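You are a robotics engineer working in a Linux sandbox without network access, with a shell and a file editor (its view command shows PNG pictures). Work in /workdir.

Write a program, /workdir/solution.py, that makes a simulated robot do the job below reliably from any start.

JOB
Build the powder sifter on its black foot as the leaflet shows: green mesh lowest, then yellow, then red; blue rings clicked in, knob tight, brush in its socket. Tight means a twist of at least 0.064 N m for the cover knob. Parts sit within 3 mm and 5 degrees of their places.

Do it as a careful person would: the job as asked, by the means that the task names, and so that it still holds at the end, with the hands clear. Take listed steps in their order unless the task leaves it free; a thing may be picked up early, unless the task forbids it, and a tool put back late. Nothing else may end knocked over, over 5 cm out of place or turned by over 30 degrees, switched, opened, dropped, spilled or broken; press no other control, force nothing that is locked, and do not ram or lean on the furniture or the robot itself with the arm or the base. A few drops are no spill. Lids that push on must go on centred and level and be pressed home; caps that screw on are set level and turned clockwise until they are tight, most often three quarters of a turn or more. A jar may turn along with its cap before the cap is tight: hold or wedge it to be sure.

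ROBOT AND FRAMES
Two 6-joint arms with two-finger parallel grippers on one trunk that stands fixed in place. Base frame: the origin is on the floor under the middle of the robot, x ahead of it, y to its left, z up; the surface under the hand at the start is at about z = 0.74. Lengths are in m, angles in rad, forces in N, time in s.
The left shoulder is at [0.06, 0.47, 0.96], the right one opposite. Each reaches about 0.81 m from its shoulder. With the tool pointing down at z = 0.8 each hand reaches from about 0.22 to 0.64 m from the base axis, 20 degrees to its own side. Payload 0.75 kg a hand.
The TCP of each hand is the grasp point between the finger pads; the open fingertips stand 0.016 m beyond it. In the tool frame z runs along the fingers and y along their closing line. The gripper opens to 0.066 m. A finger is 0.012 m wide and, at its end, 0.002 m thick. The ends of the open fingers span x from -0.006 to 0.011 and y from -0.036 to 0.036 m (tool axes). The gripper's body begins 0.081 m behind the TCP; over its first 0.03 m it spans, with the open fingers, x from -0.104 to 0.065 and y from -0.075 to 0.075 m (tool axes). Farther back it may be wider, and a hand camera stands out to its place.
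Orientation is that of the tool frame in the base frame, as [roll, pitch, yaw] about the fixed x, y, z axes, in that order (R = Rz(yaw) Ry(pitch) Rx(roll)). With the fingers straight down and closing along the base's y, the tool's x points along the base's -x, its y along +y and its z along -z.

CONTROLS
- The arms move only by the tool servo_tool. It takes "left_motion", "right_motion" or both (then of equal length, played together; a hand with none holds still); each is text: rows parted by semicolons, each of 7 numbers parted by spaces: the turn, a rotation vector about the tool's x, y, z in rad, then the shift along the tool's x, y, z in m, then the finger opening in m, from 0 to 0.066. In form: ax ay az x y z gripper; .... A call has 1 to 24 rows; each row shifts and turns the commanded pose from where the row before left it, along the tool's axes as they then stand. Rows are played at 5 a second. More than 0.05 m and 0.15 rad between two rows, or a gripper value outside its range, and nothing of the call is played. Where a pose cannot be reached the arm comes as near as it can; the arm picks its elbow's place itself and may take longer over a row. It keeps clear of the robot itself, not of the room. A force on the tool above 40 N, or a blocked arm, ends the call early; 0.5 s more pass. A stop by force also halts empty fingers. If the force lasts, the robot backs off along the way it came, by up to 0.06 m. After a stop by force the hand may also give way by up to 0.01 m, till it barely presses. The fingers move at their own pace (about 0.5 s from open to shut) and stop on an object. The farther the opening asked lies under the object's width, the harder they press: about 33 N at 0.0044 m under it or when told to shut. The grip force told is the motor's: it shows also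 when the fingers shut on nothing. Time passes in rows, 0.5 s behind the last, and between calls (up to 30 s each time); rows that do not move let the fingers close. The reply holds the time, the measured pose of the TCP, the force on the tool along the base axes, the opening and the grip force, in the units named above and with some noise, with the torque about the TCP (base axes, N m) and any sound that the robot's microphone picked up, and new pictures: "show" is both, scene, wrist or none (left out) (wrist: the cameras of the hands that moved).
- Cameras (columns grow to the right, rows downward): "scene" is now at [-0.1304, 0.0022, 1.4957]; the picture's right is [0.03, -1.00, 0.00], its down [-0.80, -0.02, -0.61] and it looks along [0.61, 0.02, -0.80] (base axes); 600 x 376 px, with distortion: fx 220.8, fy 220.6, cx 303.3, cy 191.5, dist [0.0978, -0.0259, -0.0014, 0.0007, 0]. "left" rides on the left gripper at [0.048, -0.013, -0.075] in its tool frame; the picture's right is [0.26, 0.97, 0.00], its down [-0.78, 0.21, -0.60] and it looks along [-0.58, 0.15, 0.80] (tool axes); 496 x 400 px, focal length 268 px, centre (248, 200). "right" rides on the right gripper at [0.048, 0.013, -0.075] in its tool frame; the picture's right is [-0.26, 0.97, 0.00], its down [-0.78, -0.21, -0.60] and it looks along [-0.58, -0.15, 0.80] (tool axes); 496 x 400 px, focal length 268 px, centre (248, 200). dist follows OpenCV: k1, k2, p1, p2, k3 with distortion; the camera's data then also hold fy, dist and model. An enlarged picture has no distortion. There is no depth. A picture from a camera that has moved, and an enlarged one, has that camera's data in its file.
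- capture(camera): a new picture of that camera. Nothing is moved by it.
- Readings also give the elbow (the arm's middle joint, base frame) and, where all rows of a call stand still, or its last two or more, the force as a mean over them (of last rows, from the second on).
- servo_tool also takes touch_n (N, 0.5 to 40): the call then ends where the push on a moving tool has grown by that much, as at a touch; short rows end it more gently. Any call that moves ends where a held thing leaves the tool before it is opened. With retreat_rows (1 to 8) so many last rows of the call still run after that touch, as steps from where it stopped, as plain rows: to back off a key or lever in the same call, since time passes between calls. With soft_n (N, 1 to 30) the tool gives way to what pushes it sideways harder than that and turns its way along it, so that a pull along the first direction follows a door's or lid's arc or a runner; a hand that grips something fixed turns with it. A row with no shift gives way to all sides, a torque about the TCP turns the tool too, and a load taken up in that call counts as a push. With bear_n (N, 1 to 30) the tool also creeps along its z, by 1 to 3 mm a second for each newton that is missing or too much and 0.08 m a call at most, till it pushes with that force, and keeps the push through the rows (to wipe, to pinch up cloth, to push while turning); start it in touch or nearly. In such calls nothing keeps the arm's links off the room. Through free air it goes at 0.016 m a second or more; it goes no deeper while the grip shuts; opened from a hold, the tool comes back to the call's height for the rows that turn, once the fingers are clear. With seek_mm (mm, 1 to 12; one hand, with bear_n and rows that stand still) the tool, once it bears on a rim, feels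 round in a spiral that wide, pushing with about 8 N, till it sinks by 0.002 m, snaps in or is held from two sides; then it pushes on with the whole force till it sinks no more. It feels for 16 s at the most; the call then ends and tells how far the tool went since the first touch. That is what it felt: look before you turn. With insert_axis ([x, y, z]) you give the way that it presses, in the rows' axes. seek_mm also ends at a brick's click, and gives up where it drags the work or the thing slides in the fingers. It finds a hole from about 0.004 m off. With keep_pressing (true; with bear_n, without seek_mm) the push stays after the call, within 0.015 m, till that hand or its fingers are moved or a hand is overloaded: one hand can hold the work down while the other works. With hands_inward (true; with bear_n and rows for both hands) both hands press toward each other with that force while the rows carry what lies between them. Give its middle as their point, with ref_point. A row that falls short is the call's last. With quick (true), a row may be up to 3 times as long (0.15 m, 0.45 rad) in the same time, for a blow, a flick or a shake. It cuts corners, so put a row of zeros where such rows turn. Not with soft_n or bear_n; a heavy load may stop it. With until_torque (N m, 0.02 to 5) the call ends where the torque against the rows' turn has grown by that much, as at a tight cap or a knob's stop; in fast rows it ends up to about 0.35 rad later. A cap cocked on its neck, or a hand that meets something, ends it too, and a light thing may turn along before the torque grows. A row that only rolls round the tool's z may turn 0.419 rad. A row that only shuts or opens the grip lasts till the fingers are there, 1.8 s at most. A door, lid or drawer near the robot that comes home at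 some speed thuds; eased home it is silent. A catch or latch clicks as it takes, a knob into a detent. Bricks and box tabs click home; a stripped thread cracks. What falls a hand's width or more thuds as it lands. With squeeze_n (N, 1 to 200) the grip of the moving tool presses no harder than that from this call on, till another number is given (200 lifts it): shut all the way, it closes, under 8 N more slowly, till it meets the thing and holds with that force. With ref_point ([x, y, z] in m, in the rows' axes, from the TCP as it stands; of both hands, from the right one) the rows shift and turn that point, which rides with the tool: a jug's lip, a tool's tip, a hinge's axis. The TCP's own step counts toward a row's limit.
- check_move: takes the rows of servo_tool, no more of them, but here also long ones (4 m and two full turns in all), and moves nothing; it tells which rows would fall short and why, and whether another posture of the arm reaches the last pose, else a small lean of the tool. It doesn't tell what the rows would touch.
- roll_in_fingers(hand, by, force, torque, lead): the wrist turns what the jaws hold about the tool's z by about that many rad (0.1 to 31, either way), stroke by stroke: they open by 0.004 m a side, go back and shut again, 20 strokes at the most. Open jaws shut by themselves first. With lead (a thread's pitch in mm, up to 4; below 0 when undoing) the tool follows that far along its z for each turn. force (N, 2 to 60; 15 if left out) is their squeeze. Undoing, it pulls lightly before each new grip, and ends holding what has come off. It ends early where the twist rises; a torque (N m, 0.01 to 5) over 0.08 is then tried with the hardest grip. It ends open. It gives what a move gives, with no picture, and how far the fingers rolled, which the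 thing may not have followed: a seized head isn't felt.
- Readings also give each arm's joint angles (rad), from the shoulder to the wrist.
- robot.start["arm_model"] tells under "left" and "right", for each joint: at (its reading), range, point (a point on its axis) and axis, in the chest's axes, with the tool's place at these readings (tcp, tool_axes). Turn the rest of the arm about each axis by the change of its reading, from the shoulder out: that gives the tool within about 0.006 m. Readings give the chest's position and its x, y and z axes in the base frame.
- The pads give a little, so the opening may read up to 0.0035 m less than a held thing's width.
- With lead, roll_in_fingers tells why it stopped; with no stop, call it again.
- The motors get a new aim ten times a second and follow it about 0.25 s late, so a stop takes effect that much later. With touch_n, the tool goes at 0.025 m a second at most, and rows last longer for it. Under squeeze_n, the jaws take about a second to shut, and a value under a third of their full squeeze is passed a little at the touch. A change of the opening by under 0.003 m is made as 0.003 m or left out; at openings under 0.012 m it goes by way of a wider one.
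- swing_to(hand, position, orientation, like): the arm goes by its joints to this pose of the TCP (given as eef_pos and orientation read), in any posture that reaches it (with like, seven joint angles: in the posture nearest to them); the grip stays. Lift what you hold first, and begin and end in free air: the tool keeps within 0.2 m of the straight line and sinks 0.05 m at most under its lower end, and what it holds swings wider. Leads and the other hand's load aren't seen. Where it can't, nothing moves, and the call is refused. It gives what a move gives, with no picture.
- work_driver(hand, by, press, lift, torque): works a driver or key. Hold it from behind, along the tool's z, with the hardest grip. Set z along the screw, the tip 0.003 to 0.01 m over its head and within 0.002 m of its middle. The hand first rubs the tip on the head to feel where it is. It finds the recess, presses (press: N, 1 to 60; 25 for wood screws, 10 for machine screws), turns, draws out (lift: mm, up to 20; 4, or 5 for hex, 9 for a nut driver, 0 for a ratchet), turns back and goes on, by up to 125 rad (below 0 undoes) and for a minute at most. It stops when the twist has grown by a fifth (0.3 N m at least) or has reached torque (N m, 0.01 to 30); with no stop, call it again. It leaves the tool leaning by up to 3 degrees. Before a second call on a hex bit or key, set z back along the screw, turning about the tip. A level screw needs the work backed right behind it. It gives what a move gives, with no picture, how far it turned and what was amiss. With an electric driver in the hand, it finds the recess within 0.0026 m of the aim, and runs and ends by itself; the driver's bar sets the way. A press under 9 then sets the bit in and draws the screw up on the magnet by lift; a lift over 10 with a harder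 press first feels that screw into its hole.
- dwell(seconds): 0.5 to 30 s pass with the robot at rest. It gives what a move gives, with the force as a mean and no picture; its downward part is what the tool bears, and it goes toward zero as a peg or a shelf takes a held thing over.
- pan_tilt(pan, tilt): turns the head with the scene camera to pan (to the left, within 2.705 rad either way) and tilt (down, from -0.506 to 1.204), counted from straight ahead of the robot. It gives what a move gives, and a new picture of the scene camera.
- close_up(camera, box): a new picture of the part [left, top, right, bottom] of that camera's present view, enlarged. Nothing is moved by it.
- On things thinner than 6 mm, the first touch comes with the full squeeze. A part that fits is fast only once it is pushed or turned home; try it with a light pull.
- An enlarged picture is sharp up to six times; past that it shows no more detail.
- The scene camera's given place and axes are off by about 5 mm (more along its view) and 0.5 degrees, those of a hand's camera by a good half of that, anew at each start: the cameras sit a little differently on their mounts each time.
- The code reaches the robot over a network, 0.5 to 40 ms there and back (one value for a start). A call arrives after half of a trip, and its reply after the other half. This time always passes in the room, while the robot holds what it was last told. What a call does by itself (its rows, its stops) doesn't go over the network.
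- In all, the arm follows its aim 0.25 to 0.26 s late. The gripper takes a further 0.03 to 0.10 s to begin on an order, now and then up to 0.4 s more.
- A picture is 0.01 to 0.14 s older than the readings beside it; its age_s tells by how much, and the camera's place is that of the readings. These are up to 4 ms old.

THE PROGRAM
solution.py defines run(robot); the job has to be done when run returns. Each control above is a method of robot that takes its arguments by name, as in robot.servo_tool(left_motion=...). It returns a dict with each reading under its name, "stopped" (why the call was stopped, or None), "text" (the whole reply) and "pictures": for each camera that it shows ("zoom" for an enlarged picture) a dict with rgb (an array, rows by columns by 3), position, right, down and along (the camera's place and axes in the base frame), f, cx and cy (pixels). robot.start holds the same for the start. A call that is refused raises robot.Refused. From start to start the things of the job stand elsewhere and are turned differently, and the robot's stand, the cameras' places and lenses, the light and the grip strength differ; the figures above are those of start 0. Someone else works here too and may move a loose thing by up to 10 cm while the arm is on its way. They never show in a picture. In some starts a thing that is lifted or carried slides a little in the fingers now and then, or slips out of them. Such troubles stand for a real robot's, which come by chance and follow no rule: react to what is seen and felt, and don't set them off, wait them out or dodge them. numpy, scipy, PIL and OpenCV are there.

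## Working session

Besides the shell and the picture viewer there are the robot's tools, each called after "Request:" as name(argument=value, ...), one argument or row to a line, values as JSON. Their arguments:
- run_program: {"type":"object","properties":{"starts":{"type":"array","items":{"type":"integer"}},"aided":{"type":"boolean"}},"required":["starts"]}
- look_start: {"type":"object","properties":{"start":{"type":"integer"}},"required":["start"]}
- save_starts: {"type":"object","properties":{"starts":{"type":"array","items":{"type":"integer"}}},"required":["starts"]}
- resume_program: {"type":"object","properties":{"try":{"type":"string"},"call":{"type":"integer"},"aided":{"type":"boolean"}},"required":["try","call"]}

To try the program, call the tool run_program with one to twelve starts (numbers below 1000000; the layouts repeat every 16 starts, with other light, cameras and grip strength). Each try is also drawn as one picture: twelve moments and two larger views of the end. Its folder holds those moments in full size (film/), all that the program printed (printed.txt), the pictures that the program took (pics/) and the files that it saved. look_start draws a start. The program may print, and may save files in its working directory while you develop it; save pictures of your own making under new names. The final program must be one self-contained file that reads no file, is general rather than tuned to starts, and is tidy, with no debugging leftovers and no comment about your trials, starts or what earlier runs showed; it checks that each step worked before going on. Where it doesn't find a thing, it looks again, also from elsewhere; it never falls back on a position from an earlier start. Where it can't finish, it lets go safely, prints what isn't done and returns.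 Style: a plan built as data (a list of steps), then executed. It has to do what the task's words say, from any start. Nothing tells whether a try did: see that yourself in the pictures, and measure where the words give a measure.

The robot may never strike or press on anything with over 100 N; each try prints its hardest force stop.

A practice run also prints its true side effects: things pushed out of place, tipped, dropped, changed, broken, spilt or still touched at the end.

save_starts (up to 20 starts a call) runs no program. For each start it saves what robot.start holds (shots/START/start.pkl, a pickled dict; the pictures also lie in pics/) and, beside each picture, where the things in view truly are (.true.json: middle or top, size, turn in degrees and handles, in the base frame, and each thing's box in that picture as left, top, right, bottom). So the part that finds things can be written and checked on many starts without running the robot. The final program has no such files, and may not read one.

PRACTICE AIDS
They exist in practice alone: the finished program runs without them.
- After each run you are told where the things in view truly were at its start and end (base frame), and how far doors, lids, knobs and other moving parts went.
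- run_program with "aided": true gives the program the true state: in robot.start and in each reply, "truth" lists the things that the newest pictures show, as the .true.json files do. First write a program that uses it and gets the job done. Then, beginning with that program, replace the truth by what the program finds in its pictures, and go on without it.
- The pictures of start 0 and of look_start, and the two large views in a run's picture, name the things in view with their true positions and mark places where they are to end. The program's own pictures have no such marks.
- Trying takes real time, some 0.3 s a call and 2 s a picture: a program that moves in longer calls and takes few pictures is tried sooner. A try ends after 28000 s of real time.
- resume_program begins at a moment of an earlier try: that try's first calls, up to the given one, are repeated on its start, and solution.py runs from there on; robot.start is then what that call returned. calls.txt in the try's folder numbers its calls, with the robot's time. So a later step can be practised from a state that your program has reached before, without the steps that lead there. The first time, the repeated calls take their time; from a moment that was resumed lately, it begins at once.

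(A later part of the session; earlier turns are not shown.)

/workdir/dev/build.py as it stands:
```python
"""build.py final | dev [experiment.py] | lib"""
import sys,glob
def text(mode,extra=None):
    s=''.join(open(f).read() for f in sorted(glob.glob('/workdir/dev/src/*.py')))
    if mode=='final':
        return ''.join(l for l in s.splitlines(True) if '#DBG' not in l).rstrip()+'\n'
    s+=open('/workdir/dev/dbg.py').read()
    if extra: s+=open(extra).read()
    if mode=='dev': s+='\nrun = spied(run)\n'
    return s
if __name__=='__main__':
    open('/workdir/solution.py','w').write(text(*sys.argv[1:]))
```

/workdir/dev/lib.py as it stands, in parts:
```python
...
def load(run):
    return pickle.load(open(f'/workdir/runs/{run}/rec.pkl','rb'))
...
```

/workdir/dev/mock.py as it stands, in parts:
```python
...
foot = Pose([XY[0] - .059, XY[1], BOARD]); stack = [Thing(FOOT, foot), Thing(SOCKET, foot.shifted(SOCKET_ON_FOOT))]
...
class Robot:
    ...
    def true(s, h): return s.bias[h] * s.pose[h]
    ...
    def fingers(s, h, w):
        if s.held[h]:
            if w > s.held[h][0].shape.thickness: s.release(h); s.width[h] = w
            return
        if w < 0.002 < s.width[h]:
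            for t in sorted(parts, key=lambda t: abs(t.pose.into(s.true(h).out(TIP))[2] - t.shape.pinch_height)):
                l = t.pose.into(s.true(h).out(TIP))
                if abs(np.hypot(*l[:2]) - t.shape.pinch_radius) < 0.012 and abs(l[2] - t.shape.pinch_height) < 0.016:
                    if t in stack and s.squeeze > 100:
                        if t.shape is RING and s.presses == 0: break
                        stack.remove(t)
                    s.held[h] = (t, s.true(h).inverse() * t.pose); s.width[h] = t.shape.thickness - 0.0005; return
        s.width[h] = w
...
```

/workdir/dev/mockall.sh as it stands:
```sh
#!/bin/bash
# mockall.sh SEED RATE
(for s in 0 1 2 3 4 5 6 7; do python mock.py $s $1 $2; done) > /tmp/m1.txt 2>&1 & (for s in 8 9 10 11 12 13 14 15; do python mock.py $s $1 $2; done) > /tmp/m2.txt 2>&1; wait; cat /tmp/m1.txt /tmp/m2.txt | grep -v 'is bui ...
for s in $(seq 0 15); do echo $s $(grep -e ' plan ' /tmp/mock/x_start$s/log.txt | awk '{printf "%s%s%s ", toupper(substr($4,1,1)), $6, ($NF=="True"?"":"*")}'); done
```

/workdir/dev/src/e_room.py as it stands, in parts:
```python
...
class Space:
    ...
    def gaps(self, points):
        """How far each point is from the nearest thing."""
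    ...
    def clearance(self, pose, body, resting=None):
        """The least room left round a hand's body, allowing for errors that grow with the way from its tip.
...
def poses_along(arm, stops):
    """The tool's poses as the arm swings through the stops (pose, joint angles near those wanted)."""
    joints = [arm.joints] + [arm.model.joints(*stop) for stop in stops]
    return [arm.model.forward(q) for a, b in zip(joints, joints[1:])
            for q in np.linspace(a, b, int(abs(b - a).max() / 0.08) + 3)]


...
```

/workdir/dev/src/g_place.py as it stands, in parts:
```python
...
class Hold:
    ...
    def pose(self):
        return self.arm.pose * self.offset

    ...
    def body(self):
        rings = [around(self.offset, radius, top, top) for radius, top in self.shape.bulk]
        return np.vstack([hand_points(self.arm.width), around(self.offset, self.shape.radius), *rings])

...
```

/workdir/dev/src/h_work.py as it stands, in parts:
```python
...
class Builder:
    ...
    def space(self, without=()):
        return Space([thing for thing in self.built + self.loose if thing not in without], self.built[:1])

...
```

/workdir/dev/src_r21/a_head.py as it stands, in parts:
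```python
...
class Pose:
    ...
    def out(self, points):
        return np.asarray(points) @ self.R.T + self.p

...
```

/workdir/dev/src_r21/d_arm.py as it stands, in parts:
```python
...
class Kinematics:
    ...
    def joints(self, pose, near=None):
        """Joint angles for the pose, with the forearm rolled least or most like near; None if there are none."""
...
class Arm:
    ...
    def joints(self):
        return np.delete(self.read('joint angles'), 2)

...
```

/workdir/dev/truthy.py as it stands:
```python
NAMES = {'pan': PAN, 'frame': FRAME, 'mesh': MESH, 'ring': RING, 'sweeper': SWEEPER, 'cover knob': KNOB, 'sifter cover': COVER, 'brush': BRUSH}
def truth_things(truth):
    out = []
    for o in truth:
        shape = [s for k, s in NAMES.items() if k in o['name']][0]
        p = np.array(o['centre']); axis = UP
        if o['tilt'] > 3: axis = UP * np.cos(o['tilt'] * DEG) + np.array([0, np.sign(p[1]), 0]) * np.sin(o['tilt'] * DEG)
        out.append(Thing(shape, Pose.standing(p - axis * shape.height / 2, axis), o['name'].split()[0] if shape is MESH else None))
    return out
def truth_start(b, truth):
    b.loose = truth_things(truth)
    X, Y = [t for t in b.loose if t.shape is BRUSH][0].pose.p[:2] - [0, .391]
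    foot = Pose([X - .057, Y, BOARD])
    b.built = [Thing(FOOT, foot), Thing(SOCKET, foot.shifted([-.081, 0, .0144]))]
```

```bash
cd /workdir/dev; ./mockall.sh 1 0 2>&1 | cut -c1-170 | head -20; grep -c TIGHT /tmp/mock/x_start*/log.txt | tr '\n' ' '; grep -e CENTRE -e OFFSET -e 'stroke ' /tmp/mock/x_start3/log.txt | cut -c1-150; grep -h ' stroke ' /tmp/mock/x_start*/log.txt | cut -d']' -f2 | sort | uniq -c
```

```text
Stopped, as the knob is not between the fingers. Not done: knob, brush.
start 0 seed 1 sim 1251 s real 16 s stack 15 setbacks 8 bad rows 0
Stopped, as the knob is not between the fingers. Not done: knob, brush.
start 1 seed 1 sim 1206 s real 10 s stack 15 setbacks 8 bad rows 0
Stopped, as the knob is not between the fingers. Not done: knob, brush.
start 2 seed 1 sim 1254 s real 11 s stack 15 setbacks 8 bad rows 0
Stopped, as the knob is not between the fingers. Not done: knob, brush.
start 3 seed 1 sim 1198 s real 10 s stack 15 setbacks 8 bad rows 0
Stopped, as the knob is not between the fingers. Not done: knob, brush.
start 4 seed 1 sim 1239 s real 10 s stack 15 setbacks 8 bad rows 0
Stopped, as the knob is not between the fingers. Not done: knob, brush.
start 5 seed 1 sim 1275 s real 14 s stack 15 setbacks 8 bad rows 0
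Stopped, as the knob is not between the fingers. Not done: knob, brush.
start 6 seed 1 sim 1150 s real 11 s stack 15 setbacks 8 bad rows 0
Stopped, as the knob is not between the fingers. Not done: knob, brush.
start 7 seed 1 sim 1367 s real 10 s stack 15 setbacks 8 bad rows 0
Stopped, as the knob is not between the fingers. Not done: knob, brush.
start 8 seed 1 sim 1265 s real 11 s stack 15 setbacks 8 bad rows 0
Stopped, as the knob is not between the fingers. Not done: knob, brush.
start 9 seed 1 sim 1286 s real 14 s stack 15 setbacks 8 bad rows 0
/tmp/mock/x_start0/log.txt:4 /tmp/mock/x_start1/log.txt:0 /tmp/mock/x_start10/log.txt:4 /tmp/mock/x_start11/log.txt:3 /tmp/mock/x_start12/log.txt:4 /tmp/mock/x_start13/log.txt:2 /tmp/mock/x_start14/log.txt:2 /tmp/mock/x_start15/log.txt:2 /tmp/mock/x_start2/log.txt:2 /tmp/mock/x_start3/log.txt:2 /tmp/mock/x_start4/log.txt:0 /tmp/mock/x_start5/log.txt:4 /tmp/mock/x_start6/log.txt:0 /tmp/mock/x_start7/log.txt:4 /tmp/mock/x_start8/log.txt:0 /tmp/mock/x_start9/log.txt:0 [503 626s]    OFFSET left [-0.8181 -0.0518  2.9672] 0.6 [0.3801 0.1087 0.9653]
[509 631s]    OFFSET right [-0.0198 -0.169   3.3283] 0.6 [ 0.3701 -0.1316  0.9661]
[509 631s] OFFSET [-0.3361 -0.3667  3.093 ]
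[509 631s] stroke right 13 lean 51
[697 844s]    OFFSET left [-0.0979  0.0359 -1.4952] 0.6 [0.381  0.109  0.9657]
[703 850s]    OFFSET right [-0.9437 -0.2006 -1.3098] 0.6 [ 0.3692 -0.1311  0.9661]
[703 850s] OFFSET [-0.3331  0.204  -1.3996]
[703 850s] stroke right 13 lean 51
[758 891s]    OFFSET left [ 0.2563 -0.5592 -1.5299] 0.6 [0.3807 0.1084 0.9654]
[764 897s]    OFFSET right [-0.2743 -0.2739 -1.6218] 0.6 [ 0.3697 -0.1312  0.9659]
[764 897s] OFFSET [-0.181  -0.226  -1.5343]
[764 897s] stroke right 13 lean 51
[840 966s]    OFFSET left [-0.4694  0.0802 -2.0304] 0.6 [0.3803 0.1092 0.9649]
[846 971s]    OFFSET right [ 0.2663 -0.2072 -2.4406] 0.6 [ 0.3703 -0.1314  0.9656]
[846 971s] OFFSET [ 0.0601 -0.3305 -2.2188]
[846 971s] stroke right 13 lean 51
[901 1013s]    OFFSET left [ 0.6071  0.423  -2.1946] 0.6 [0.3816 0.1092 0.966 ]
[907 1019s]    OFFSET right [ 0.1066 -0.6088 -2.0574] 0.6 [ 0.3701 -0.1316  0.966 ]
[907 1019s] OFFSET [ 0.9949  0.0587 -2.1616]
[907 1019s] stroke right 13 lean 51
[962 1060s]    OFFSET left [ 0.0863  0.8524 -2.3333] 0.6 [0.381  0.1097 0.9651]
[968 1066s]    OFFSET right [ 0.2495 -0.2026 -2.2415] 0.6 [ 0.3705 -0.1316  0.9662]
[968 1066s] OFFSET [ 0.8114  0.2406 -2.3202]
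[968 1066s] stroke right 13 lean 51
[1023 1108s]    OFFSET left [ 0.0405  0.2658 -2.1334] 0.6 [0.3812 0.1091 0.9656]
[1029 1114s]    OFFSET right [ 0.0967 -0.5119 -2.1157] 0.6 [ 0.3699 -0.1316  0.9659]
[1029 1114s] OFFSET [ 0.5465 -0.157  -2.1431]
[1029 1114s] stroke right 13 lean 51
[1084 1155s]    OFFSET left [ 0.5218  0.5555 -1.5562] 0.6 [0.3817 0.1095 0.9661]
[1090 1161s]    OFFSET right [ 0.4254 -0.205  -1.6921] 0.6 [ 0.3704 -0.1313  0.9664]
[1090 1161s] OFFSET [ 0.928   0.1803 -1.6495]
[1090 1161s] stroke right 13 lean 51
     16  stroke left 15 lean 48
     56  stroke right 13 lean 51
      8  stroke right 15 lean 39
     16  stroke right 15 lean 42
      8  stroke right 17 lean 30
     16  stroke right 17 lean 33
      8  stroke right 9 lean 54
```

```bash
cd /workdir/dev; sed -i 's/for t in sorted(parts, key=lambda t: abs(t.pose.into(s.true(h).out(TIP))\[2\] - t.shape.pinch_height)):/for t in sorted(parts, key=lambda t: abs(t.pose.into(s.true(h).out(TIP))[2] - t.shape.pinch_height) - (t.shape is KNOB and s.squeeze < 100)):/' mock.py; ./mockall.sh 1 0 2>&1 | cut -c1-170 | head -16; grep -B1 TIGHT /tmp/mock/x_start{0,5,7,12}/log.txt | cut -c1-170; grep -e CENTRE -e OFFSET -e 'stroke ' /tmp/mock/x_start3/log.txt | cut -c1-150
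```

```text
start 0 seed 1 sim 1108 s real 13 s stack 16 setbacks 0 bad rows 0
start 1 seed 1 sim 1080 s real 8 s stack 16 setbacks 0 bad rows 0
start 2 seed 1 sim 1260 s real 10 s stack 16 setbacks 1 bad rows 0
start 3 seed 1 sim 1052 s real 9 s stack 16 setbacks 0 bad rows 0
start 4 seed 1 sim 1030 s real 8 s stack 16 setbacks 0 bad rows 0
start 5 seed 1 sim 1134 s real 13 s stack 16 setbacks 0 bad rows 0
start 6 seed 1 sim 1049 s real 10 s stack 16 setbacks 0 bad rows 0
start 7 seed 1 sim 1054 s real 10 s stack 16 setbacks 0 bad rows 0
start 8 seed 1 sim 1232 s real 9 s stack 16 setbacks 0 bad rows 0
start 9 seed 1 sim 1163 s real 11 s stack 16 setbacks 0 bad rows 0
start 10 seed 1 sim 1012 s real 8 s stack 16 setbacks 0 bad rows 0
start 11 seed 1 sim 1104 s real 10 s stack 16 setbacks 0 bad rows 0
start 12 seed 1 sim 1153 s real 13 s stack 16 setbacks 0 bad rows 0
start 13 seed 1 sim 1075 s real 8 s stack 16 setbacks 0 bad rows 0
start 14 seed 1 sim 1238 s real 9 s stack 16 setbacks 1 bad rows 0
start 15 seed 1 sim 1042 s real 9 s stack 16 setbacks 0 bad rows 0
/tmp/mock/x_start0/log.txt-[383 490s] plan right lean 12 [ 0.5874 -0.5223  0.7522] True
/tmp/mock/x_start0/log.txt:[383 490s]    TIGHT route right clear 12 wanted 25
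/tmp/mock/x_start0/log.txt:[383 490s]    TIGHT route right clear 12 wanted 25
--
/tmp/mock/x_start0/log.txt-[396 510s]    width 0.008
/tmp/mock/x_start0/log.txt:[397 512s]    TIGHT route right clear -19 wanted 22
/tmp/mock/x_start0/log.txt:[397 512s]    TIGHT route right clear -19 wanted 22
--
/tmp/mock/x_start5/log.txt-[403 528s] plan right lean 22 [ 0.6643 -0.5657  0.7473] True
/tmp/mock/x_start5/log.txt:[403 528s]    TIGHT route right clear 17 wanted 20
/tmp/mock/x_start5/log.txt:[403 528s]    TIGHT route right clear 17 wanted 20
--
/tmp/mock/x_start5/log.txt-[413 540s]    width 0.008
/tmp/mock/x_start5/log.txt:[414 542s]    TIGHT route right clear 21 wanted 25
/tmp/mock/x_start5/log.txt:[414 542s]    TIGHT route right clear 21 wanted 25
--
/tmp/mock/x_start7/log.txt-[110 139s]    width 0.008
/tmp/mock/x_start7/log.txt:[111 140s]    TIGHT route right clear 17 wanted 25
/tmp/mock/x_start7/log.txt:[111 140s]    TIGHT route right clear 17 wanted 25
--
/tmp/mock/x_start7/log.txt-[411 528s] plan left lean 46 [0.6273 0.4352 0.7527] True
/tmp/mock/x_start7/log.txt:[411 528s]    TIGHT route left clear 22 wanted 25
/tmp/mock/x_start7/log.txt:[411 528s]    TIGHT route left clear 22 wanted 25
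--
/tmp/mock/x_start12/log.txt-[110 138s]    width 0.008
/tmp/mock/x_start12/log.txt:[111 140s]    TIGHT route right clear 13 wanted 25
/tmp/mock/x_start12/log.txt:[111 140s]    TIGHT route right clear 13 wanted 25
--
/tmp/mock/x_start12/log.txt-[496 647s]    width 0.0155
/tmp/mock/x_start12/log.txt:[497 648s]    TIGHT route left clear 1 wanted 6
/tmp/mock/x_start12/log.txt:[498 651s]    TIGHT route left clear 1 wanted 6
[503 626s]    OFFSET left [-0.8181 -0.0518  2.9672] 0.6 [0.3801 0.1087 0.9653]
[509 631s]    OFFSET right [-0.0198 -0.169   3.3283] 0.6 [ 0.3701 -0.1316  0.9661]
[509 631s] OFFSET [-0.3361 -0.3667  3.093 ]
[509 631s] stroke right 13 lean 51
[803 982s] CENTRE drift [-0.509  -0.4921 -0.    ] trim [0.1741 0.2034 0.    ]
[811 992s] CENTRE drift [-0.4217 -0.55   -0.    ] trim [0.5813 0.5971 0.    ]
[861 1044s]    OFFSET left [-0.144   0.1902  0.1325] 0.6 [0.3807 0.1091 0.9656]
[866 1049s]    OFFSET right [ 0.033  -0.9764  0.0019] 0.6 [ 0.3699 -0.1321  0.9656]
[866 1049s] OFFSET [ 0.6745 -0.4747 -0.0223]
```

```bash
cd /workdir/dev; cat > /tmp/exp_route.py <<'E'

_route = route
def route(arm, aim, body, space):
    stops = _route(arm, aim, body, space)
    ps = poses_along(arm, stops); c = [space.clearance(p, body) for p in ps]
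    if min(c) < 0.004:
        i = int(np.argmin(c)); pts = ps[i].out(body); g = space.gaps(pts); j = int(np.argmin(g))
        print('tight', arm.side, '%.0f' % (c[i] * 1e3), i, len(c), 'stops', len(stops), 'from', arm.pose.p.round(3), 'to', aim.p.round(3), 'pt', pts[j].round(3), 'gap %.0f' % (g[j] * 1e3), 'body', body[j].round(3), 'foot', space.foot.round(3), 'q', arm.joints.round(2), arm.model.joints(aim).round(2), 'ends %.0f %.0f' % (c[0] * 1e3, c[-1] * 1e3))
    return stops
E
for s in 0 12 10 11; do python mock.py $s 1 0 /tmp/exp_route.py | grep tight | uniq | cut -c1-330; done
```

```text
tight right -19 14 32 stops 3 from [ 0.638 -0.552  0.828] to [ 0.437 -0.223  0.993] pt [ 0.664 -0.411  1.181] gap -12 body [-0.104 -0.025 -0.084] foot [ 0.493 -0.114  0.752] q [-0.2   0.89  0.95  0.2   1.18 -1.21] [ 0.57  0.18  1.59  0.03  1.15 -0.13] ends 26 49
tight left 1 4 5 stops 1 from [0.562 0.335 0.919] to [0.555 0.282 0.856] pt [0.538 0.288 0.838] gap 2 body [ 0.008 -0.017  0.016] foot [ 0.493 -0.114  0.752] q [ 0.11  0.7   1.03  0.4   1.53 -1.88] [ 0.13  0.93  0.92  0.64  1.6  -2.08] ends 52 1
tight left 1 3 37 stops 3 from [0.635 0.227 0.83 ] to [ 0.34  -0.094  0.843] pt [0.699 0.225 0.884] gap 3 body [-0.02  -0.026  0.056] foot [ 0.543 -0.063  0.752] q [ 0.56  0.91  1.02 -0.66  0.96  1.37] [ 1.03  0.76  1.28  0.49  0.54 -0.78] ends 10 53
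tight left 0 5 6 stops 1 from [0.595 0.386 0.919] to [0.604 0.334 0.856] pt [0.586 0.331 0.838] gap 1 body [ 0.008 -0.017  0.016] foot [ 0.543 -0.063  0.752] q [ 0.01  0.73  0.98  0.42  1.47 -1.7 ] [ 0.01  0.87  1.04  0.74  1.34 -1.87] ends 52 0
tight left 1 4 5 stops 1 from [0.595 0.486 0.919] to [0.603 0.434 0.857] pt [0.585 0.433 0.838] gap 2 body [ 0.008 -0.017  0.016] foot [0.543 0.037 0.752] q [-0.18  0.77  0.91  0.4   1.57 -1.85] [-0.15  0.87  1.    0.62  1.44 -1.94] ends 52 1
tight left 1 6 7 stops 1 from [0.59  0.335 0.919] to [0.603 0.284 0.857] pt [0.586 0.281 0.839] gap 2 body [ 0.008 -0.017  0.016] foot [ 0.543 -0.114  0.752] q [ 0.1   0.69  1.06  0.43  1.37 -1.54] [ 0.08  0.96  0.91  0.81  1.42 -1.86] ends 51 1
```

```bash
cd /workdir/dev; python - <<'E'
import json
for s in range(16):
    T=json.load(open(f'/workdir/shots/{s}/pics/000_scene.true.json'))['things']
    names=set(t['name'] for t in T)
    if s==0: print(names)
    for t in T:
        if 'leaf' in t['name'] or 'card' in t['name']: print(s,{k:v for k,v in t.items() if k!='box'})
E
python build.py dev
```

```text
{'yellow medium mesh', 'lump sweeper', 'red coarse mesh', 'blue clamp ring', 'sifter pan', 'sieve brush', 'green fine mesh', 'sifter cover', 'sifter frame', 'cover knob'}
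```

Request:
run_program(
  starts=[299,300,301,302,303,305,306,307,312,313,314,320],
  aided=true,
)

```text
start 299: the program ran to its end; ended at 1643 s after 1368 calls; force stops 0; side effects: none; picture: runs/022_start299/film.png
truly, at the start (base frame, m): sifter pan middle [0.364, -0.103, 0.77], turned -71.0 degrees; sifter frame middle [0.38, 0.025, 0.77], turned -90.0 degrees; green fine mesh middle [0.38, -0.245, 0.763], turned -90.0 degrees; lump sweeper middle [0.478, -0.238, 0.759], turned 82.0 degrees; sifter frame middle [0.38, 0.153, 0.77], turned -90.0 degrees; yellow medium mesh middle [0.467, -0.541, 0.763], turned 2.0 degrees; lump sweeper middle [0.497, 0.343, 0.759], turned 114.0 degrees; sifter frame middle [0.347, 0.348, 0.766], turned 40.0 degrees; red coarse mesh middle [0.38, -0.373, 0.763], turned -90.0 degrees; lump sweeper middle [0.342, -0.531, 0.759], turned -106.0 degrees; sifter cover middle [0.509, 0.069, 0.769], turned -67.0 degrees; blue clamp ring middle [0.6, -0.245, 0.762], turned -90.0 degrees; blue clamp ring middle [0.6, -0.373, 0.762], turned -90.0 degrees; blue clamp ring middle [0.668, -0.531, 0.758], turned 167.0 degrees; cover knob middle [0.434, -0.456, 0.761], turned -26.0 degrees; sifter parts board middle [0.49, -0.11, 0.757], turned -90.0 degrees
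truly, at the end (base frame, m): sifter pan middle [0.54, -0.111, 0.784], turned -7.0 degrees; sifter frame middle [0.54, -0.111, 0.814], turned -114.0 degrees; sifter frame middle [0.542, -0.11, 0.856], turned 85.0 degrees; sifter frame middle [0.542, -0.111, 0.898], turned 78.0 degrees; sifter cover middle [0.543, -0.112, 0.938], turned 3.0 degrees; sieve brush middle [0.457, -0.11, 0.825], turned -36.0 degrees; blue clamp ring middle [0.542, -0.11, 0.876], turned 102.0 degrees; blue clamp ring middle [0.54, -0.111, 0.834], turned -160.0 degrees; blue clamp ring middle [0.542, -0.111, 0.918], turned -44.0 degrees; cover knob middle [0.543, -0.112, 0.953], turned 9.0 degrees
The sifter is built.

start 300: the program ran to its end; ended at 1340 s after 1141 calls; force stops 0; side effects: none; picture: runs/022_start300/film.png
truly, at the start (base frame, m): sifter pan middle [0.6, 0.075, 0.77], turned -90.0 degrees; sifter frame middle [0.335, 0.058, 0.77], turned -7.0 degrees; green fine mesh middle [0.332, -0.091, 0.763], turned 66.0 degrees; lump sweeper middle [0.457, 0.057, 0.759], turned -172.0 degrees; sifter frame middle [0.38, 0.203, 0.77], turned -90.0 degrees; yellow medium mesh middle [0.38, -0.475, 0.763], turned -22.0 degrees; lump sweeper middle [0.547, 0.396, 0.759], turned 75.0 degrees; sifter frame middle [0.38, 0.331, 0.77], turned -90.0 degrees; red coarse mesh middle [0.38, -0.323, 0.763], turned -90.0 degrees; lump sweeper middle [0.443, -0.207, 0.759], turned -49.0 degrees; sifter cover middle [0.639, 0.234, 0.769], turned 59.0 degrees; sieve brush middle [0.6, 0.331, 0.811], turned -90.0 degrees; blue clamp ring middle [0.6, -0.195, 0.762], turned -90.0 degrees; blue clamp ring middle [0.6, -0.323, 0.762], turned -90.0 degrees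; blue clamp ring middle [0.653, -0.517, 0.757], turned 148.0 degrees; cover knob middle [0.505, -0.425, 0.761], turned -57.0 degrees
truly, at the end (base frame, m): sifter pan middle [0.539, -0.06, 0.784], turned -142.0 degrees; sifter frame middle [0.539, -0.06, 0.814], turned -23.0 degrees; sifter frame middle [0.54, -0.06, 0.856], turned -45.0 degrees; sifter frame middle [0.54, -0.059, 0.898], turned -152.0 degrees; sifter cover middle [0.54, -0.059, 0.938], turned -121.0 degrees; sieve brush middle [0.456, -0.059, 0.825], turned -28.0 degrees; blue clamp ring middle [0.54, -0.06, 0.876], turned -146.0 degrees; blue clamp ring middle [0.539, -0.06, 0.834], turned -17.0 degrees; blue clamp ring middle [0.54, -0.059, 0.918], turned 150.0 degrees; cover knob middle [0.54, -0.059, 0.953], turned -36.0 degrees
The sifter is built.

start 301: the program ran to its end; ended at 1303 s after 1109 calls; force stops 0; side effects: none; picture: runs/022_start301/film.png
truly, at the start (base frame, m): sifter pan middle [0.6, 0.125, 0.77], turned -90.0 degrees; sifter frame middle [0.343, 0.051, 0.77], turned 56.0 degrees; green fine mesh middle [0.346, -0.099, 0.763], turned -161.0 degrees; lump sweeper middle [0.498, 0.216, 0.759], turned 0.0 degrees; sifter frame middle [0.38, 0.253, 0.77], turned -90.0 degrees; yellow medium mesh middle [0.387, -0.438, 0.763], turned 71.0 degrees; lump sweeper middle [0.531, 0.377, 0.759], turned -137.0 degrees; sifter frame middle [0.398, 0.453, 0.768], turned -21.0 degrees; red coarse mesh middle [0.329, -0.266, 0.763], turned -22.0 degrees; lump sweeper middle [0.453, -0.236, 0.759], turned 7.0 degrees; sifter cover middle [0.6, 0.253, 0.769], turned -90.0 degrees; sieve brush middle [0.6, 0.381, 0.811], turned -90.0 degrees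; blue clamp ring middle [0.6, -0.145, 0.762], turned -90.0 degrees; blue clamp ring middle [0.6, -0.273, 0.762], turned -90.0 degrees; blue clamp ring middle [0.652, -0.413, 0.762], turned 63.0 degrees; cover knob middle [0.529, -0.389, 0.761], turned -128.0 degrees
truly, at the end (base frame, m): sifter pan middle [0.539, -0.011, 0.784], turned -164.0 degrees; sifter frame middle [0.54, -0.011, 0.814], turned 103.0 degrees; sifter frame middle [0.541, -0.011, 0.856], turned -3.0 degrees; sifter frame middle [0.541, -0.011, 0.898], turned 164.0 degrees; sifter cover middle [0.54, -0.011, 0.938], turned 93.0 degrees; sieve brush middle [0.456, -0.01, 0.825], turned -12.0 degrees; blue clamp ring middle [0.541, -0.011, 0.918], turned -105.0 degrees; blue clamp ring middle [0.54, -0.011, 0.834], turned -11.0 degrees; blue clamp ring middle [0.541, -0.011, 0.876], turned 146.0 degrees; cover knob middle [0.54, -0.011, 0.953], turned -117.0 degrees
The sifter is built.

start 302: the program ran to its end; ended at 1503 s after 1328 calls; force stops 0; side effects: none; picture: runs/022_start302/film.png
truly, at the start (base frame, m): sifter pan middle [0.6, 0.175, 0.77], turned -90.0 degrees; sifter frame middle [0.38, 0.175, 0.77], turned -90.0 degrees; green fine mesh middle [0.353, 0.04, 0.763], turned 78.0 degrees; lump sweeper middle [0.52, 0.306, 0.759], turned 142.0 degrees; sifter frame middle [0.38, 0.331, 0.77], turned 107.0 degrees; yellow medium mesh middle [0.414, -0.419, 0.761], turned 178.0 degrees; lump sweeper middle [0.515, 0.423, 0.759], turned -88.0 degrees; sifter frame middle [0.35, 0.491, 0.767], turned -91.0 degrees; red coarse mesh middle [0.377, -0.194, 0.763], turned 95.0 degrees; lump sweeper middle [0.483, -0.214, 0.759], turned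 -20.0 degrees; sifter cover middle [0.658, 0.351, 0.769], turned -177.0 degrees; sieve brush middle [0.6, 0.431, 0.811], turned -90.0 degrees; blue clamp ring middle [0.6, -0.095, 0.762], turned -90.0 degrees; blue clamp ring middle [0.6, -0.223, 0.762], turned -90.0 degrees; blue clamp ring middle [0.664, -0.359, 0.761], turned 114.0 degrees; cover knob middle [0.518, -0.364, 0.761], turned 148.0 degrees
truly, at the end (base frame, m): sifter pan middle [0.54, 0.041, 0.784], turned -124.0 degrees; sifter frame middle [0.54, 0.042, 0.856], turned 5.0 degrees; sifter frame middle [0.541, 0.042, 0.814], turned -170.0 degrees; sifter frame middle [0.54, 0.042, 0.898], turned 126.0 degrees; sifter cover middle [0.54, 0.04, 0.938], turned 7.0 degrees; sieve brush middle [0.455, 0.04, 0.825], turned -9.0 degrees; blue clamp ring middle [0.54, 0.042, 0.918], turned -61.0 degrees; blue clamp ring middle [0.54, 0.042, 0.876], turned -137.0 degrees; blue clamp ring middle [0.541, 0.042, 0.834], turned 150.0 degrees; cover knob middle [0.54, 0.04, 0.953], turned -17.0 degrees
The sifter is built.

start 303: the program ran to its end; ended at 1322 s after 1102 calls; force stops 0; side effects: none; picture: runs/022_start303/film.png
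truly, at the start (base frame, m): sifter pan middle [0.376, 0.118, 0.77], turned -1.0 degrees; sifter frame middle [0.354, -0.014, 0.77], turned 101.0 degrees; green fine mesh middle [0.38, -0.145, 0.763], turned -90.0 degrees; lump sweeper middle [0.492, 0.412, 0.759], turned 110.0 degrees; sifter frame middle [0.595, 0.148, 0.77], turned 104.0 degrees; yellow medium mesh middle [0.353, -0.437, 0.763], turned -168.0 degrees; lump sweeper middle [0.446, 0.289, 0.759], turned 131.0 degrees; sifter frame middle [0.356, 0.403, 0.77], turned -8.0 degrees; red coarse mesh middle [0.38, -0.273, 0.763], turned -90.0 degrees; lump sweeper middle [0.538, -0.43, 0.759], turned 36.0 degrees; sifter cover middle [0.654, 0.298, 0.769], turned 86.0 degrees; sieve brush middle [0.6, 0.381, 0.811], turned -90.0 degrees; blue clamp ring middle [0.6, -0.145, 0.762], turned -90.0 degrees; blue clamp ring middle [0.6, -0.273, 0.762], turned -90.0 degrees; blue clamp ring middle [0.669, -0.445, 0.757], turned 58.0 degrees; cover knob middle [0.49, -0.287, 0.761], turned 32.0 degrees
truly, at the end (base frame, m): sifter pan middle [0.54, -0.011, 0.784], turned -8.0 degrees; sifter frame middle [0.539, -0.01, 0.814], turned 144.0 degrees; sifter frame middle [0.538, -0.01, 0.856], turned 74.0 degrees; sifter frame middle [0.54, -0.01, 0.898], turned 2.0 degrees; sifter cover middle [0.54, -0.01, 0.938], turned -77.0 degrees; sieve brush middle [0.456, -0.009, 0.825], turned -11.0 degrees; blue clamp ring middle [0.538, -0.01, 0.876], turned -111.0 degrees; blue clamp ring middle [0.539, -0.01, 0.834], turned -17.0 degrees; blue clamp ring middle [0.54, -0.01, 0.918], turned 84.0 degrees; cover knob middle [0.54, -0.01, 0.953], turned -103.0 degrees
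The sifter is built.

start 305: the program ran to its end; ended at 1371 s after 1144 calls; force stops 0; side effects: none; picture: runs/022_start305/film.png
truly, at the start (base frame, m): sifter pan middle [0.6, 0.125, 0.77], turned -90.0 degrees; sifter frame middle [0.363, 0.079, 0.77], turned 94.0 degrees; green fine mesh middle [0.336, -0.057, 0.763], turned 53.0 degrees; lump sweeper middle [0.491, 0.168, 0.759], turned -102.0 degrees; sifter frame middle [0.333, 0.249, 0.77], turned 8.0 degrees; yellow medium mesh middle [0.436, -0.424, 0.763], turned 28.0 degrees; lump sweeper middle [0.494, 0.409, 0.759], turned -117.0 degrees; sifter frame middle [0.38, 0.381, 0.77], turned -90.0 degrees; red coarse mesh middle [0.345, -0.251, 0.763], turned 87.0 degrees; lump sweeper middle [0.318, -0.362, 0.759], turned 119.0 degrees; sifter cover middle [0.545, 0.29, 0.769], turned -98.0 degrees; sieve brush middle [0.6, 0.381, 0.811], turned -90.0 degrees; blue clamp ring middle [0.6, -0.145, 0.762], turned -90.0 degrees; blue clamp ring middle [0.6, -0.273, 0.762], turned -90.0 degrees; blue clamp ring middle [0.609, -0.436, 0.762], turned -109.0 degrees; cover knob middle [0.488, -0.112, 0.761], turned -92.0 degrees
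truly, at the end (base frame, m): sifter pan middle [0.54, -0.011, 0.784], turned -130.0 degrees; sifter frame middle [0.54, -0.01, 0.814], turned 72.0 degrees; sifter frame middle [0.54, -0.01, 0.898], turned 23.0 degrees; sifter frame middle [0.54, -0.01, 0.856], turned -107.0 degrees; sifter cover middle [0.54, -0.011, 0.938], turned 39.0 degrees; sieve brush middle [0.456, -0.01, 0.825], turned -13.0 degrees; blue clamp ring middle [0.54, -0.01, 0.918], turned -131.0 degrees; blue clamp ring middle [0.54, -0.01, 0.876], turned -56.0 degrees; blue clamp ring middle [0.54, -0.01, 0.834], turned -53.0 degrees; cover knob middle [0.54, -0.011, 0.953], turned 64.0 degrees
The sifter is built.

start 306: the program ran to its end; ended at 1186 s after 959 calls; force stops 0; side effects: none; picture: runs/022_start306/film.png
truly, at the start (base frame, m): sifter pan middle [0.6, 0.125, 0.77], turned -90.0 degrees; sifter frame middle [0.334, 0.093, 0.77], turned 35.0 degrees; green fine mesh middle [0.341, -0.091, 0.763], turned -59.0 degrees; lump sweeper middle [0.666, 0.438, 0.757], turned -151.0 degrees; sifter frame middle [0.38, 0.253, 0.77], turned -90.0 degrees; yellow medium mesh middle [0.369, -0.45, 0.763], turned 85.0 degrees; lump sweeper middle [0.483, 0.44, 0.759], turned 110.0 degrees; sifter frame middle [0.346, 0.448, 0.766], turned -98.0 degrees; red coarse mesh middle [0.348, -0.234, 0.763], turned 136.0 degrees; lump sweeper middle [0.489, -0.184, 0.759], turned 81.0 degrees; sifter cover middle [0.495, 0.269, 0.769], turned 179.0 degrees; sieve brush middle [0.6, 0.381, 0.811], turned -90.0 degrees; blue clamp ring middle [0.6, -0.145, 0.762], turned -90.0 degrees; blue clamp ring middle [0.6, -0.273, 0.762], turned -90.0 degrees; blue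 clamp ring middle [0.591, -0.416, 0.762], turned 163.0 degrees; cover knob middle [0.474, -0.375, 0.761], turned 31.0 degrees
truly, at the end (base frame, m): sifter pan middle [0.54, -0.011, 0.784], turned -124.0 degrees; sifter frame middle [0.54, -0.01, 0.814], turned 50.0 degrees; sifter frame middle [0.539, -0.009, 0.856], turned -39.0 degrees; sifter frame middle [0.539, -0.008, 0.898], turned 65.0 degrees; sifter cover middle [0.54, -0.009, 0.938], turned -10.0 degrees; sieve brush middle [0.456, -0.009, 0.825], turned -11.0 degrees; blue clamp ring middle [0.539, -0.008, 0.918], turned -95.0 degrees; blue clamp ring middle [0.539, -0.009, 0.876], turned -47.0 degrees; blue clamp ring middle [0.54, -0.01, 0.834], turned -100.0 degrees; cover knob middle [0.54, -0.009, 0.953], turned -119.0 degrees
The sifter is built.

start 307: the program ran to its end; ended at 1162 s after 951 calls; force stops 0; side effects: none; picture: runs/022_start307/film.png
truly, at the start (base frame, m): sifter pan middle [0.6, 0.125, 0.77], turned -90.0 degrees; sifter frame middle [0.336, 0.126, 0.77], turned -84.0 degrees; green fine mesh middle [0.333, -0.143, 0.763], turned -137.0 degrees; lump sweeper middle [0.488, 0.401, 0.759], turned 56.0 degrees; sifter frame middle [0.38, 0.253, 0.77], turned -90.0 degrees; yellow medium mesh middle [0.344, -0.431, 0.763], turned 148.0 degrees; lump sweeper middle [0.459, 0.107, 0.759], turned -1.0 degrees; sifter frame middle [0.38, 0.381, 0.77], turned -90.0 degrees; red coarse mesh middle [0.356, -0.292, 0.763], turned -62.0 degrees; lump sweeper middle [0.373, 0.003, 0.759], turned 106.0 degrees; sifter cover middle [0.572, 0.259, 0.769], turned -157.0 degrees; sieve brush middle [0.6, 0.381, 0.811], turned -90.0 degrees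; blue clamp ring middle [0.6, -0.145, 0.762], turned -90.0 degrees; blue clamp ring middle [0.6, -0.273, 0.762], turned -90.0 degrees; blue clamp ring middle [0.59, -0.442, 0.762], turned -106.0 degrees; cover knob middle [0.463, -0.453, 0.761], turned 14.0 degrees
truly, at the end (base frame, m): sifter pan middle [0.54, -0.011, 0.784], turned -125.0 degrees; sifter frame middle [0.539, -0.01, 0.814], turned -132.0 degrees; sifter frame middle [0.539, -0.009, 0.856], turned -71.0 degrees; sifter frame middle [0.539, -0.01, 0.898], turned 169.0 degrees; sifter cover middle [0.54, -0.01, 0.938], turned -20.0 degrees; sieve brush middle [0.456, -0.009, 0.825], turned -12.0 degrees; blue clamp ring middle [0.539, -0.01, 0.918], turned -151.0 degrees; blue clamp ring middle [0.539, -0.01, 0.834], turned -64.0 degrees; blue clamp ring middle [0.539, -0.009, 0.876], turned -122.0 degrees; cover knob middle [0.54, -0.01, 0.953], turned -175.0 degrees
The sifter is built.

start 312: the program ran to its end; ended at 1473 s after 1214 calls; force stops 0; side effects: none; picture: runs/022_start312/film.png
truly, at the start (base frame, m): sifter pan middle [0.65, 0.125, 0.77], turned -90.0 degrees; sifter frame middle [0.407, 0.057, 0.77], turned -27.0 degrees; green fine mesh middle [0.403, -0.126, 0.763], turned 139.0 degrees; lump sweeper middle [0.53, 0.146, 0.759], turned -48.0 degrees; sifter frame middle [0.411, 0.213, 0.77], turned -173.0 degrees; yellow medium mesh middle [0.451, -0.403, 0.763], turned 0.0 degrees; lump sweeper middle [0.532, 0.306, 0.759], turned 26.0 degrees; sifter frame middle [0.515, 0.451, 0.768], turned 13.0 degrees; red coarse mesh middle [0.391, -0.268, 0.763], turned 168.0 degrees; lump sweeper middle [0.532, -0.182, 0.759], turned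 38.0 degrees; sifter cover middle [0.65, 0.253, 0.769], turned -90.0 degrees; sieve brush middle [0.65, 0.381, 0.811], turned -90.0 degrees; blue clamp ring middle [0.65, -0.145, 0.762], turned -90.0 degrees; blue clamp ring middle [0.65, -0.273, 0.762], turned -90.0 degrees; blue clamp ring middle [0.669, -0.434, 0.762], turned -66.0 degrees; cover knob middle [0.564, -0.326, 0.761], turned 56.0 degrees
truly, at the end (base frame, m): sifter pan middle [0.588, -0.01, 0.784], turned -135.0 degrees; sifter frame middle [0.588, -0.009, 0.814], turned -1.0 degrees; sifter frame middle [0.59, -0.009, 0.856], turned -73.0 degrees; sifter frame middle [0.589, -0.01, 0.898], turned -143.0 degrees; sifter cover middle [0.589, -0.01, 0.938], turned -173.0 degrees; sieve brush middle [0.506, -0.009, 0.825], turned -30.0 degrees; blue clamp ring middle [0.59, -0.009, 0.876], turned -135.0 degrees; blue clamp ring middle [0.589, -0.01, 0.918], turned -26.0 degrees; blue clamp ring middle [0.588, -0.009, 0.834], turned 18.0 degrees; cover knob middle [0.589, -0.01, 0.953], turned 82.0 degrees
The sifter is built.

start 313: the program ran to its end; ended at 1407 s after 1162 calls; force stops 0; side effects: none; picture: runs/022_start313/film.png
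truly, at the start (base frame, m): sifter pan middle [0.6, 0.075, 0.77], turned -90.0 degrees; sifter frame middle [0.354, 0.009, 0.77], turned 170.0 degrees; green fine mesh middle [0.38, -0.195, 0.763], turned -90.0 degrees; lump sweeper middle [0.476, 0.136, 0.759], turned 5.0 degrees; sifter frame middle [0.38, 0.203, 0.77], turned -90.0 degrees; yellow medium mesh middle [0.368, -0.501, 0.763], turned 24.0 degrees; lump sweeper middle [0.518, 0.31, 0.759], turned 33.0 degrees; sifter frame middle [0.38, 0.331, 0.77], turned -90.0 degrees; red coarse mesh middle [0.37, -0.343, 0.763], turned 19.0 degrees; lump sweeper middle [0.476, -0.483, 0.759], turned 171.0 degrees; sifter cover middle [0.6, 0.203, 0.769], turned -90.0 degrees; sieve brush middle [0.6, 0.331, 0.811], turned -90.0 degrees; blue clamp ring middle [0.6, -0.195, 0.762], turned -90.0 degrees; blue clamp ring middle [0.6, -0.323, 0.762], turned -90.0 degrees; blue clamp ring middle [0.615, -0.513, 0.761], turned 175.0 degrees; cover knob middle [0.381, -0.11, 0.761], turned -121.0 degrees
truly, at the end (base frame, m): sifter pan middle [0.54, -0.06, 0.784], turned -138.0 degrees; sifter frame middle [0.54, -0.06, 0.814], turned -147.0 degrees; sifter frame middle [0.539, -0.061, 0.856], turned 135.0 degrees; sifter frame middle [0.538, -0.061, 0.898], turned -11.0 degrees; sifter cover middle [0.539, -0.06, 0.938], turned 137.0 degrees; sieve brush middle [0.456, -0.06, 0.825], turned -12.0 degrees; blue clamp ring middle [0.538, -0.061, 0.918], turned -87.0 degrees; blue clamp ring middle [0.54, -0.06, 0.834], turned -11.0 degrees; blue clamp ring middle [0.539, -0.061, 0.876], turned -77.0 degrees; cover knob middle [0.539, -0.06, 0.953], turned -172.0 degrees
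The sifter is built.

start 314: the program ran to its end; ended at 1148 s after 937 calls; force stops 0; side effects: none; picture: runs/022_start314/film.png
truly, at the start (base frame, m): sifter pan middle [0.504, 0.293, 0.77], turned 178.0 degrees; sifter frame middle [0.331, 0.054, 0.77], turned -2.0 degrees; green fine mesh middle [0.368, -0.085, 0.763], turned -70.0 degrees; lump sweeper middle [0.436, 0.153, 0.759], turned -104.0 degrees; sifter frame middle [0.363, 0.284, 0.77], turned 135.0 degrees; yellow medium mesh middle [0.379, -0.418, 0.761], turned 129.0 degrees; lump sweeper middle [0.521, 0.436, 0.759], turned 138.0 degrees; sifter frame middle [0.337, 0.487, 0.766], turned 69.0 degrees; red coarse mesh middle [0.346, -0.211, 0.763], turned 86.0 degrees; lump sweeper middle [0.481, -0.127, 0.759], turned -153.0 degrees; sifter cover middle [0.647, 0.337, 0.769], turned 12.0 degrees; sieve brush middle [0.6, 0.431, 0.811], turned -90.0 degrees; blue clamp ring middle [0.6, -0.095, 0.762], turned -90.0 degrees; blue clamp ring middle [0.6, -0.223, 0.762], turned -90.0 degrees; blue clamp ring middle [0.597, -0.389, 0.762], turned 79.0 degrees; cover knob middle [0.44, -0.239, 0.761], turned 52.0 degrees
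truly, at the end (base frame, m): sifter pan middle [0.539, 0.04, 0.784], turned -85.0 degrees; sifter frame middle [0.539, 0.039, 0.856], turned 56.0 degrees; sifter frame middle [0.539, 0.04, 0.814], turned -135.0 degrees; sifter frame middle [0.54, 0.039, 0.898], turned 83.0 degrees; sifter cover middle [0.539, 0.039, 0.938], turned -155.0 degrees; sieve brush middle [0.456, 0.04, 0.825], turned -10.0 degrees; blue clamp ring middle [0.54, 0.039, 0.918], turned -137.0 degrees; blue clamp ring middle [0.539, 0.039, 0.876], turned -136.0 degrees; blue clamp ring middle [0.539, 0.04, 0.834], turned 61.0 degrees; cover knob middle [0.539, 0.039, 0.953], turned -113.0 degrees
The sifter is built.

start 320: the program ran to its end; ended at 1459 s after 1225 calls; force stops 0; side effects: none; picture: runs/022_start320/film.png
truly, at the start (base frame, m): sifter pan middle [0.55, 0.025, 0.77], turned -90.0 degrees; sifter frame middle [0.33, 0.025, 0.77], turned -90.0 degrees; green fine mesh middle [0.292, -0.212, 0.763], turned 30.0 degrees; lump sweeper middle [0.293, -0.086, 0.759], turned 28.0 degrees; sifter frame middle [0.33, 0.153, 0.77], turned -90.0 degrees; yellow medium mesh middle [0.373, -0.529, 0.763], turned -6.0 degrees; lump sweeper middle [0.451, 0.353, 0.753], turned 150.0 degrees; sifter frame middle [0.33, 0.281, 0.77], turned -90.0 degrees; red coarse mesh middle [0.307, -0.358, 0.763], turned 102.0 degrees; lump sweeper middle [0.44, -0.273, 0.759], turned 133.0 degrees; sifter cover middle [0.55, 0.153, 0.769], turned -90.0 degrees; sieve brush middle [0.55, 0.281, 0.811], turned -90.0 degrees; blue clamp ring middle [0.55, -0.245, 0.762], turned -90.0 degrees; blue clamp ring middle [0.55, -0.373, 0.762], turned -90.0 degrees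; blue clamp ring middle [0.586, -0.519, 0.762], turned -49.0 degrees; cover knob middle [0.468, -0.418, 0.761], turned -178.0 degrees
truly, at the end (base frame, m): sifter pan middle [0.49, -0.109, 0.784], turned -56.0 degrees; sifter frame middle [0.49, -0.109, 0.814], turned -75.0 degrees; sifter frame middle [0.489, -0.109, 0.856], turned -157.0 degrees; sifter frame middle [0.49, -0.109, 0.898], turned -149.0 degrees; sifter cover middle [0.49, -0.109, 0.938], turned -151.0 degrees; sieve brush middle [0.406, -0.109, 0.825], turned -9.0 degrees; blue clamp ring middle [0.49, -0.109, 0.918], turned -70.0 degrees; blue clamp ring middle [0.49, -0.109, 0.834], turned -21.0 degrees; blue clamp ring middle [0.489, -0.109, 0.876], turned 5.0 degrees; cover knob middle [0.49, -0.109, 0.953], turned -142.0 degrees
The sifter is built.
```

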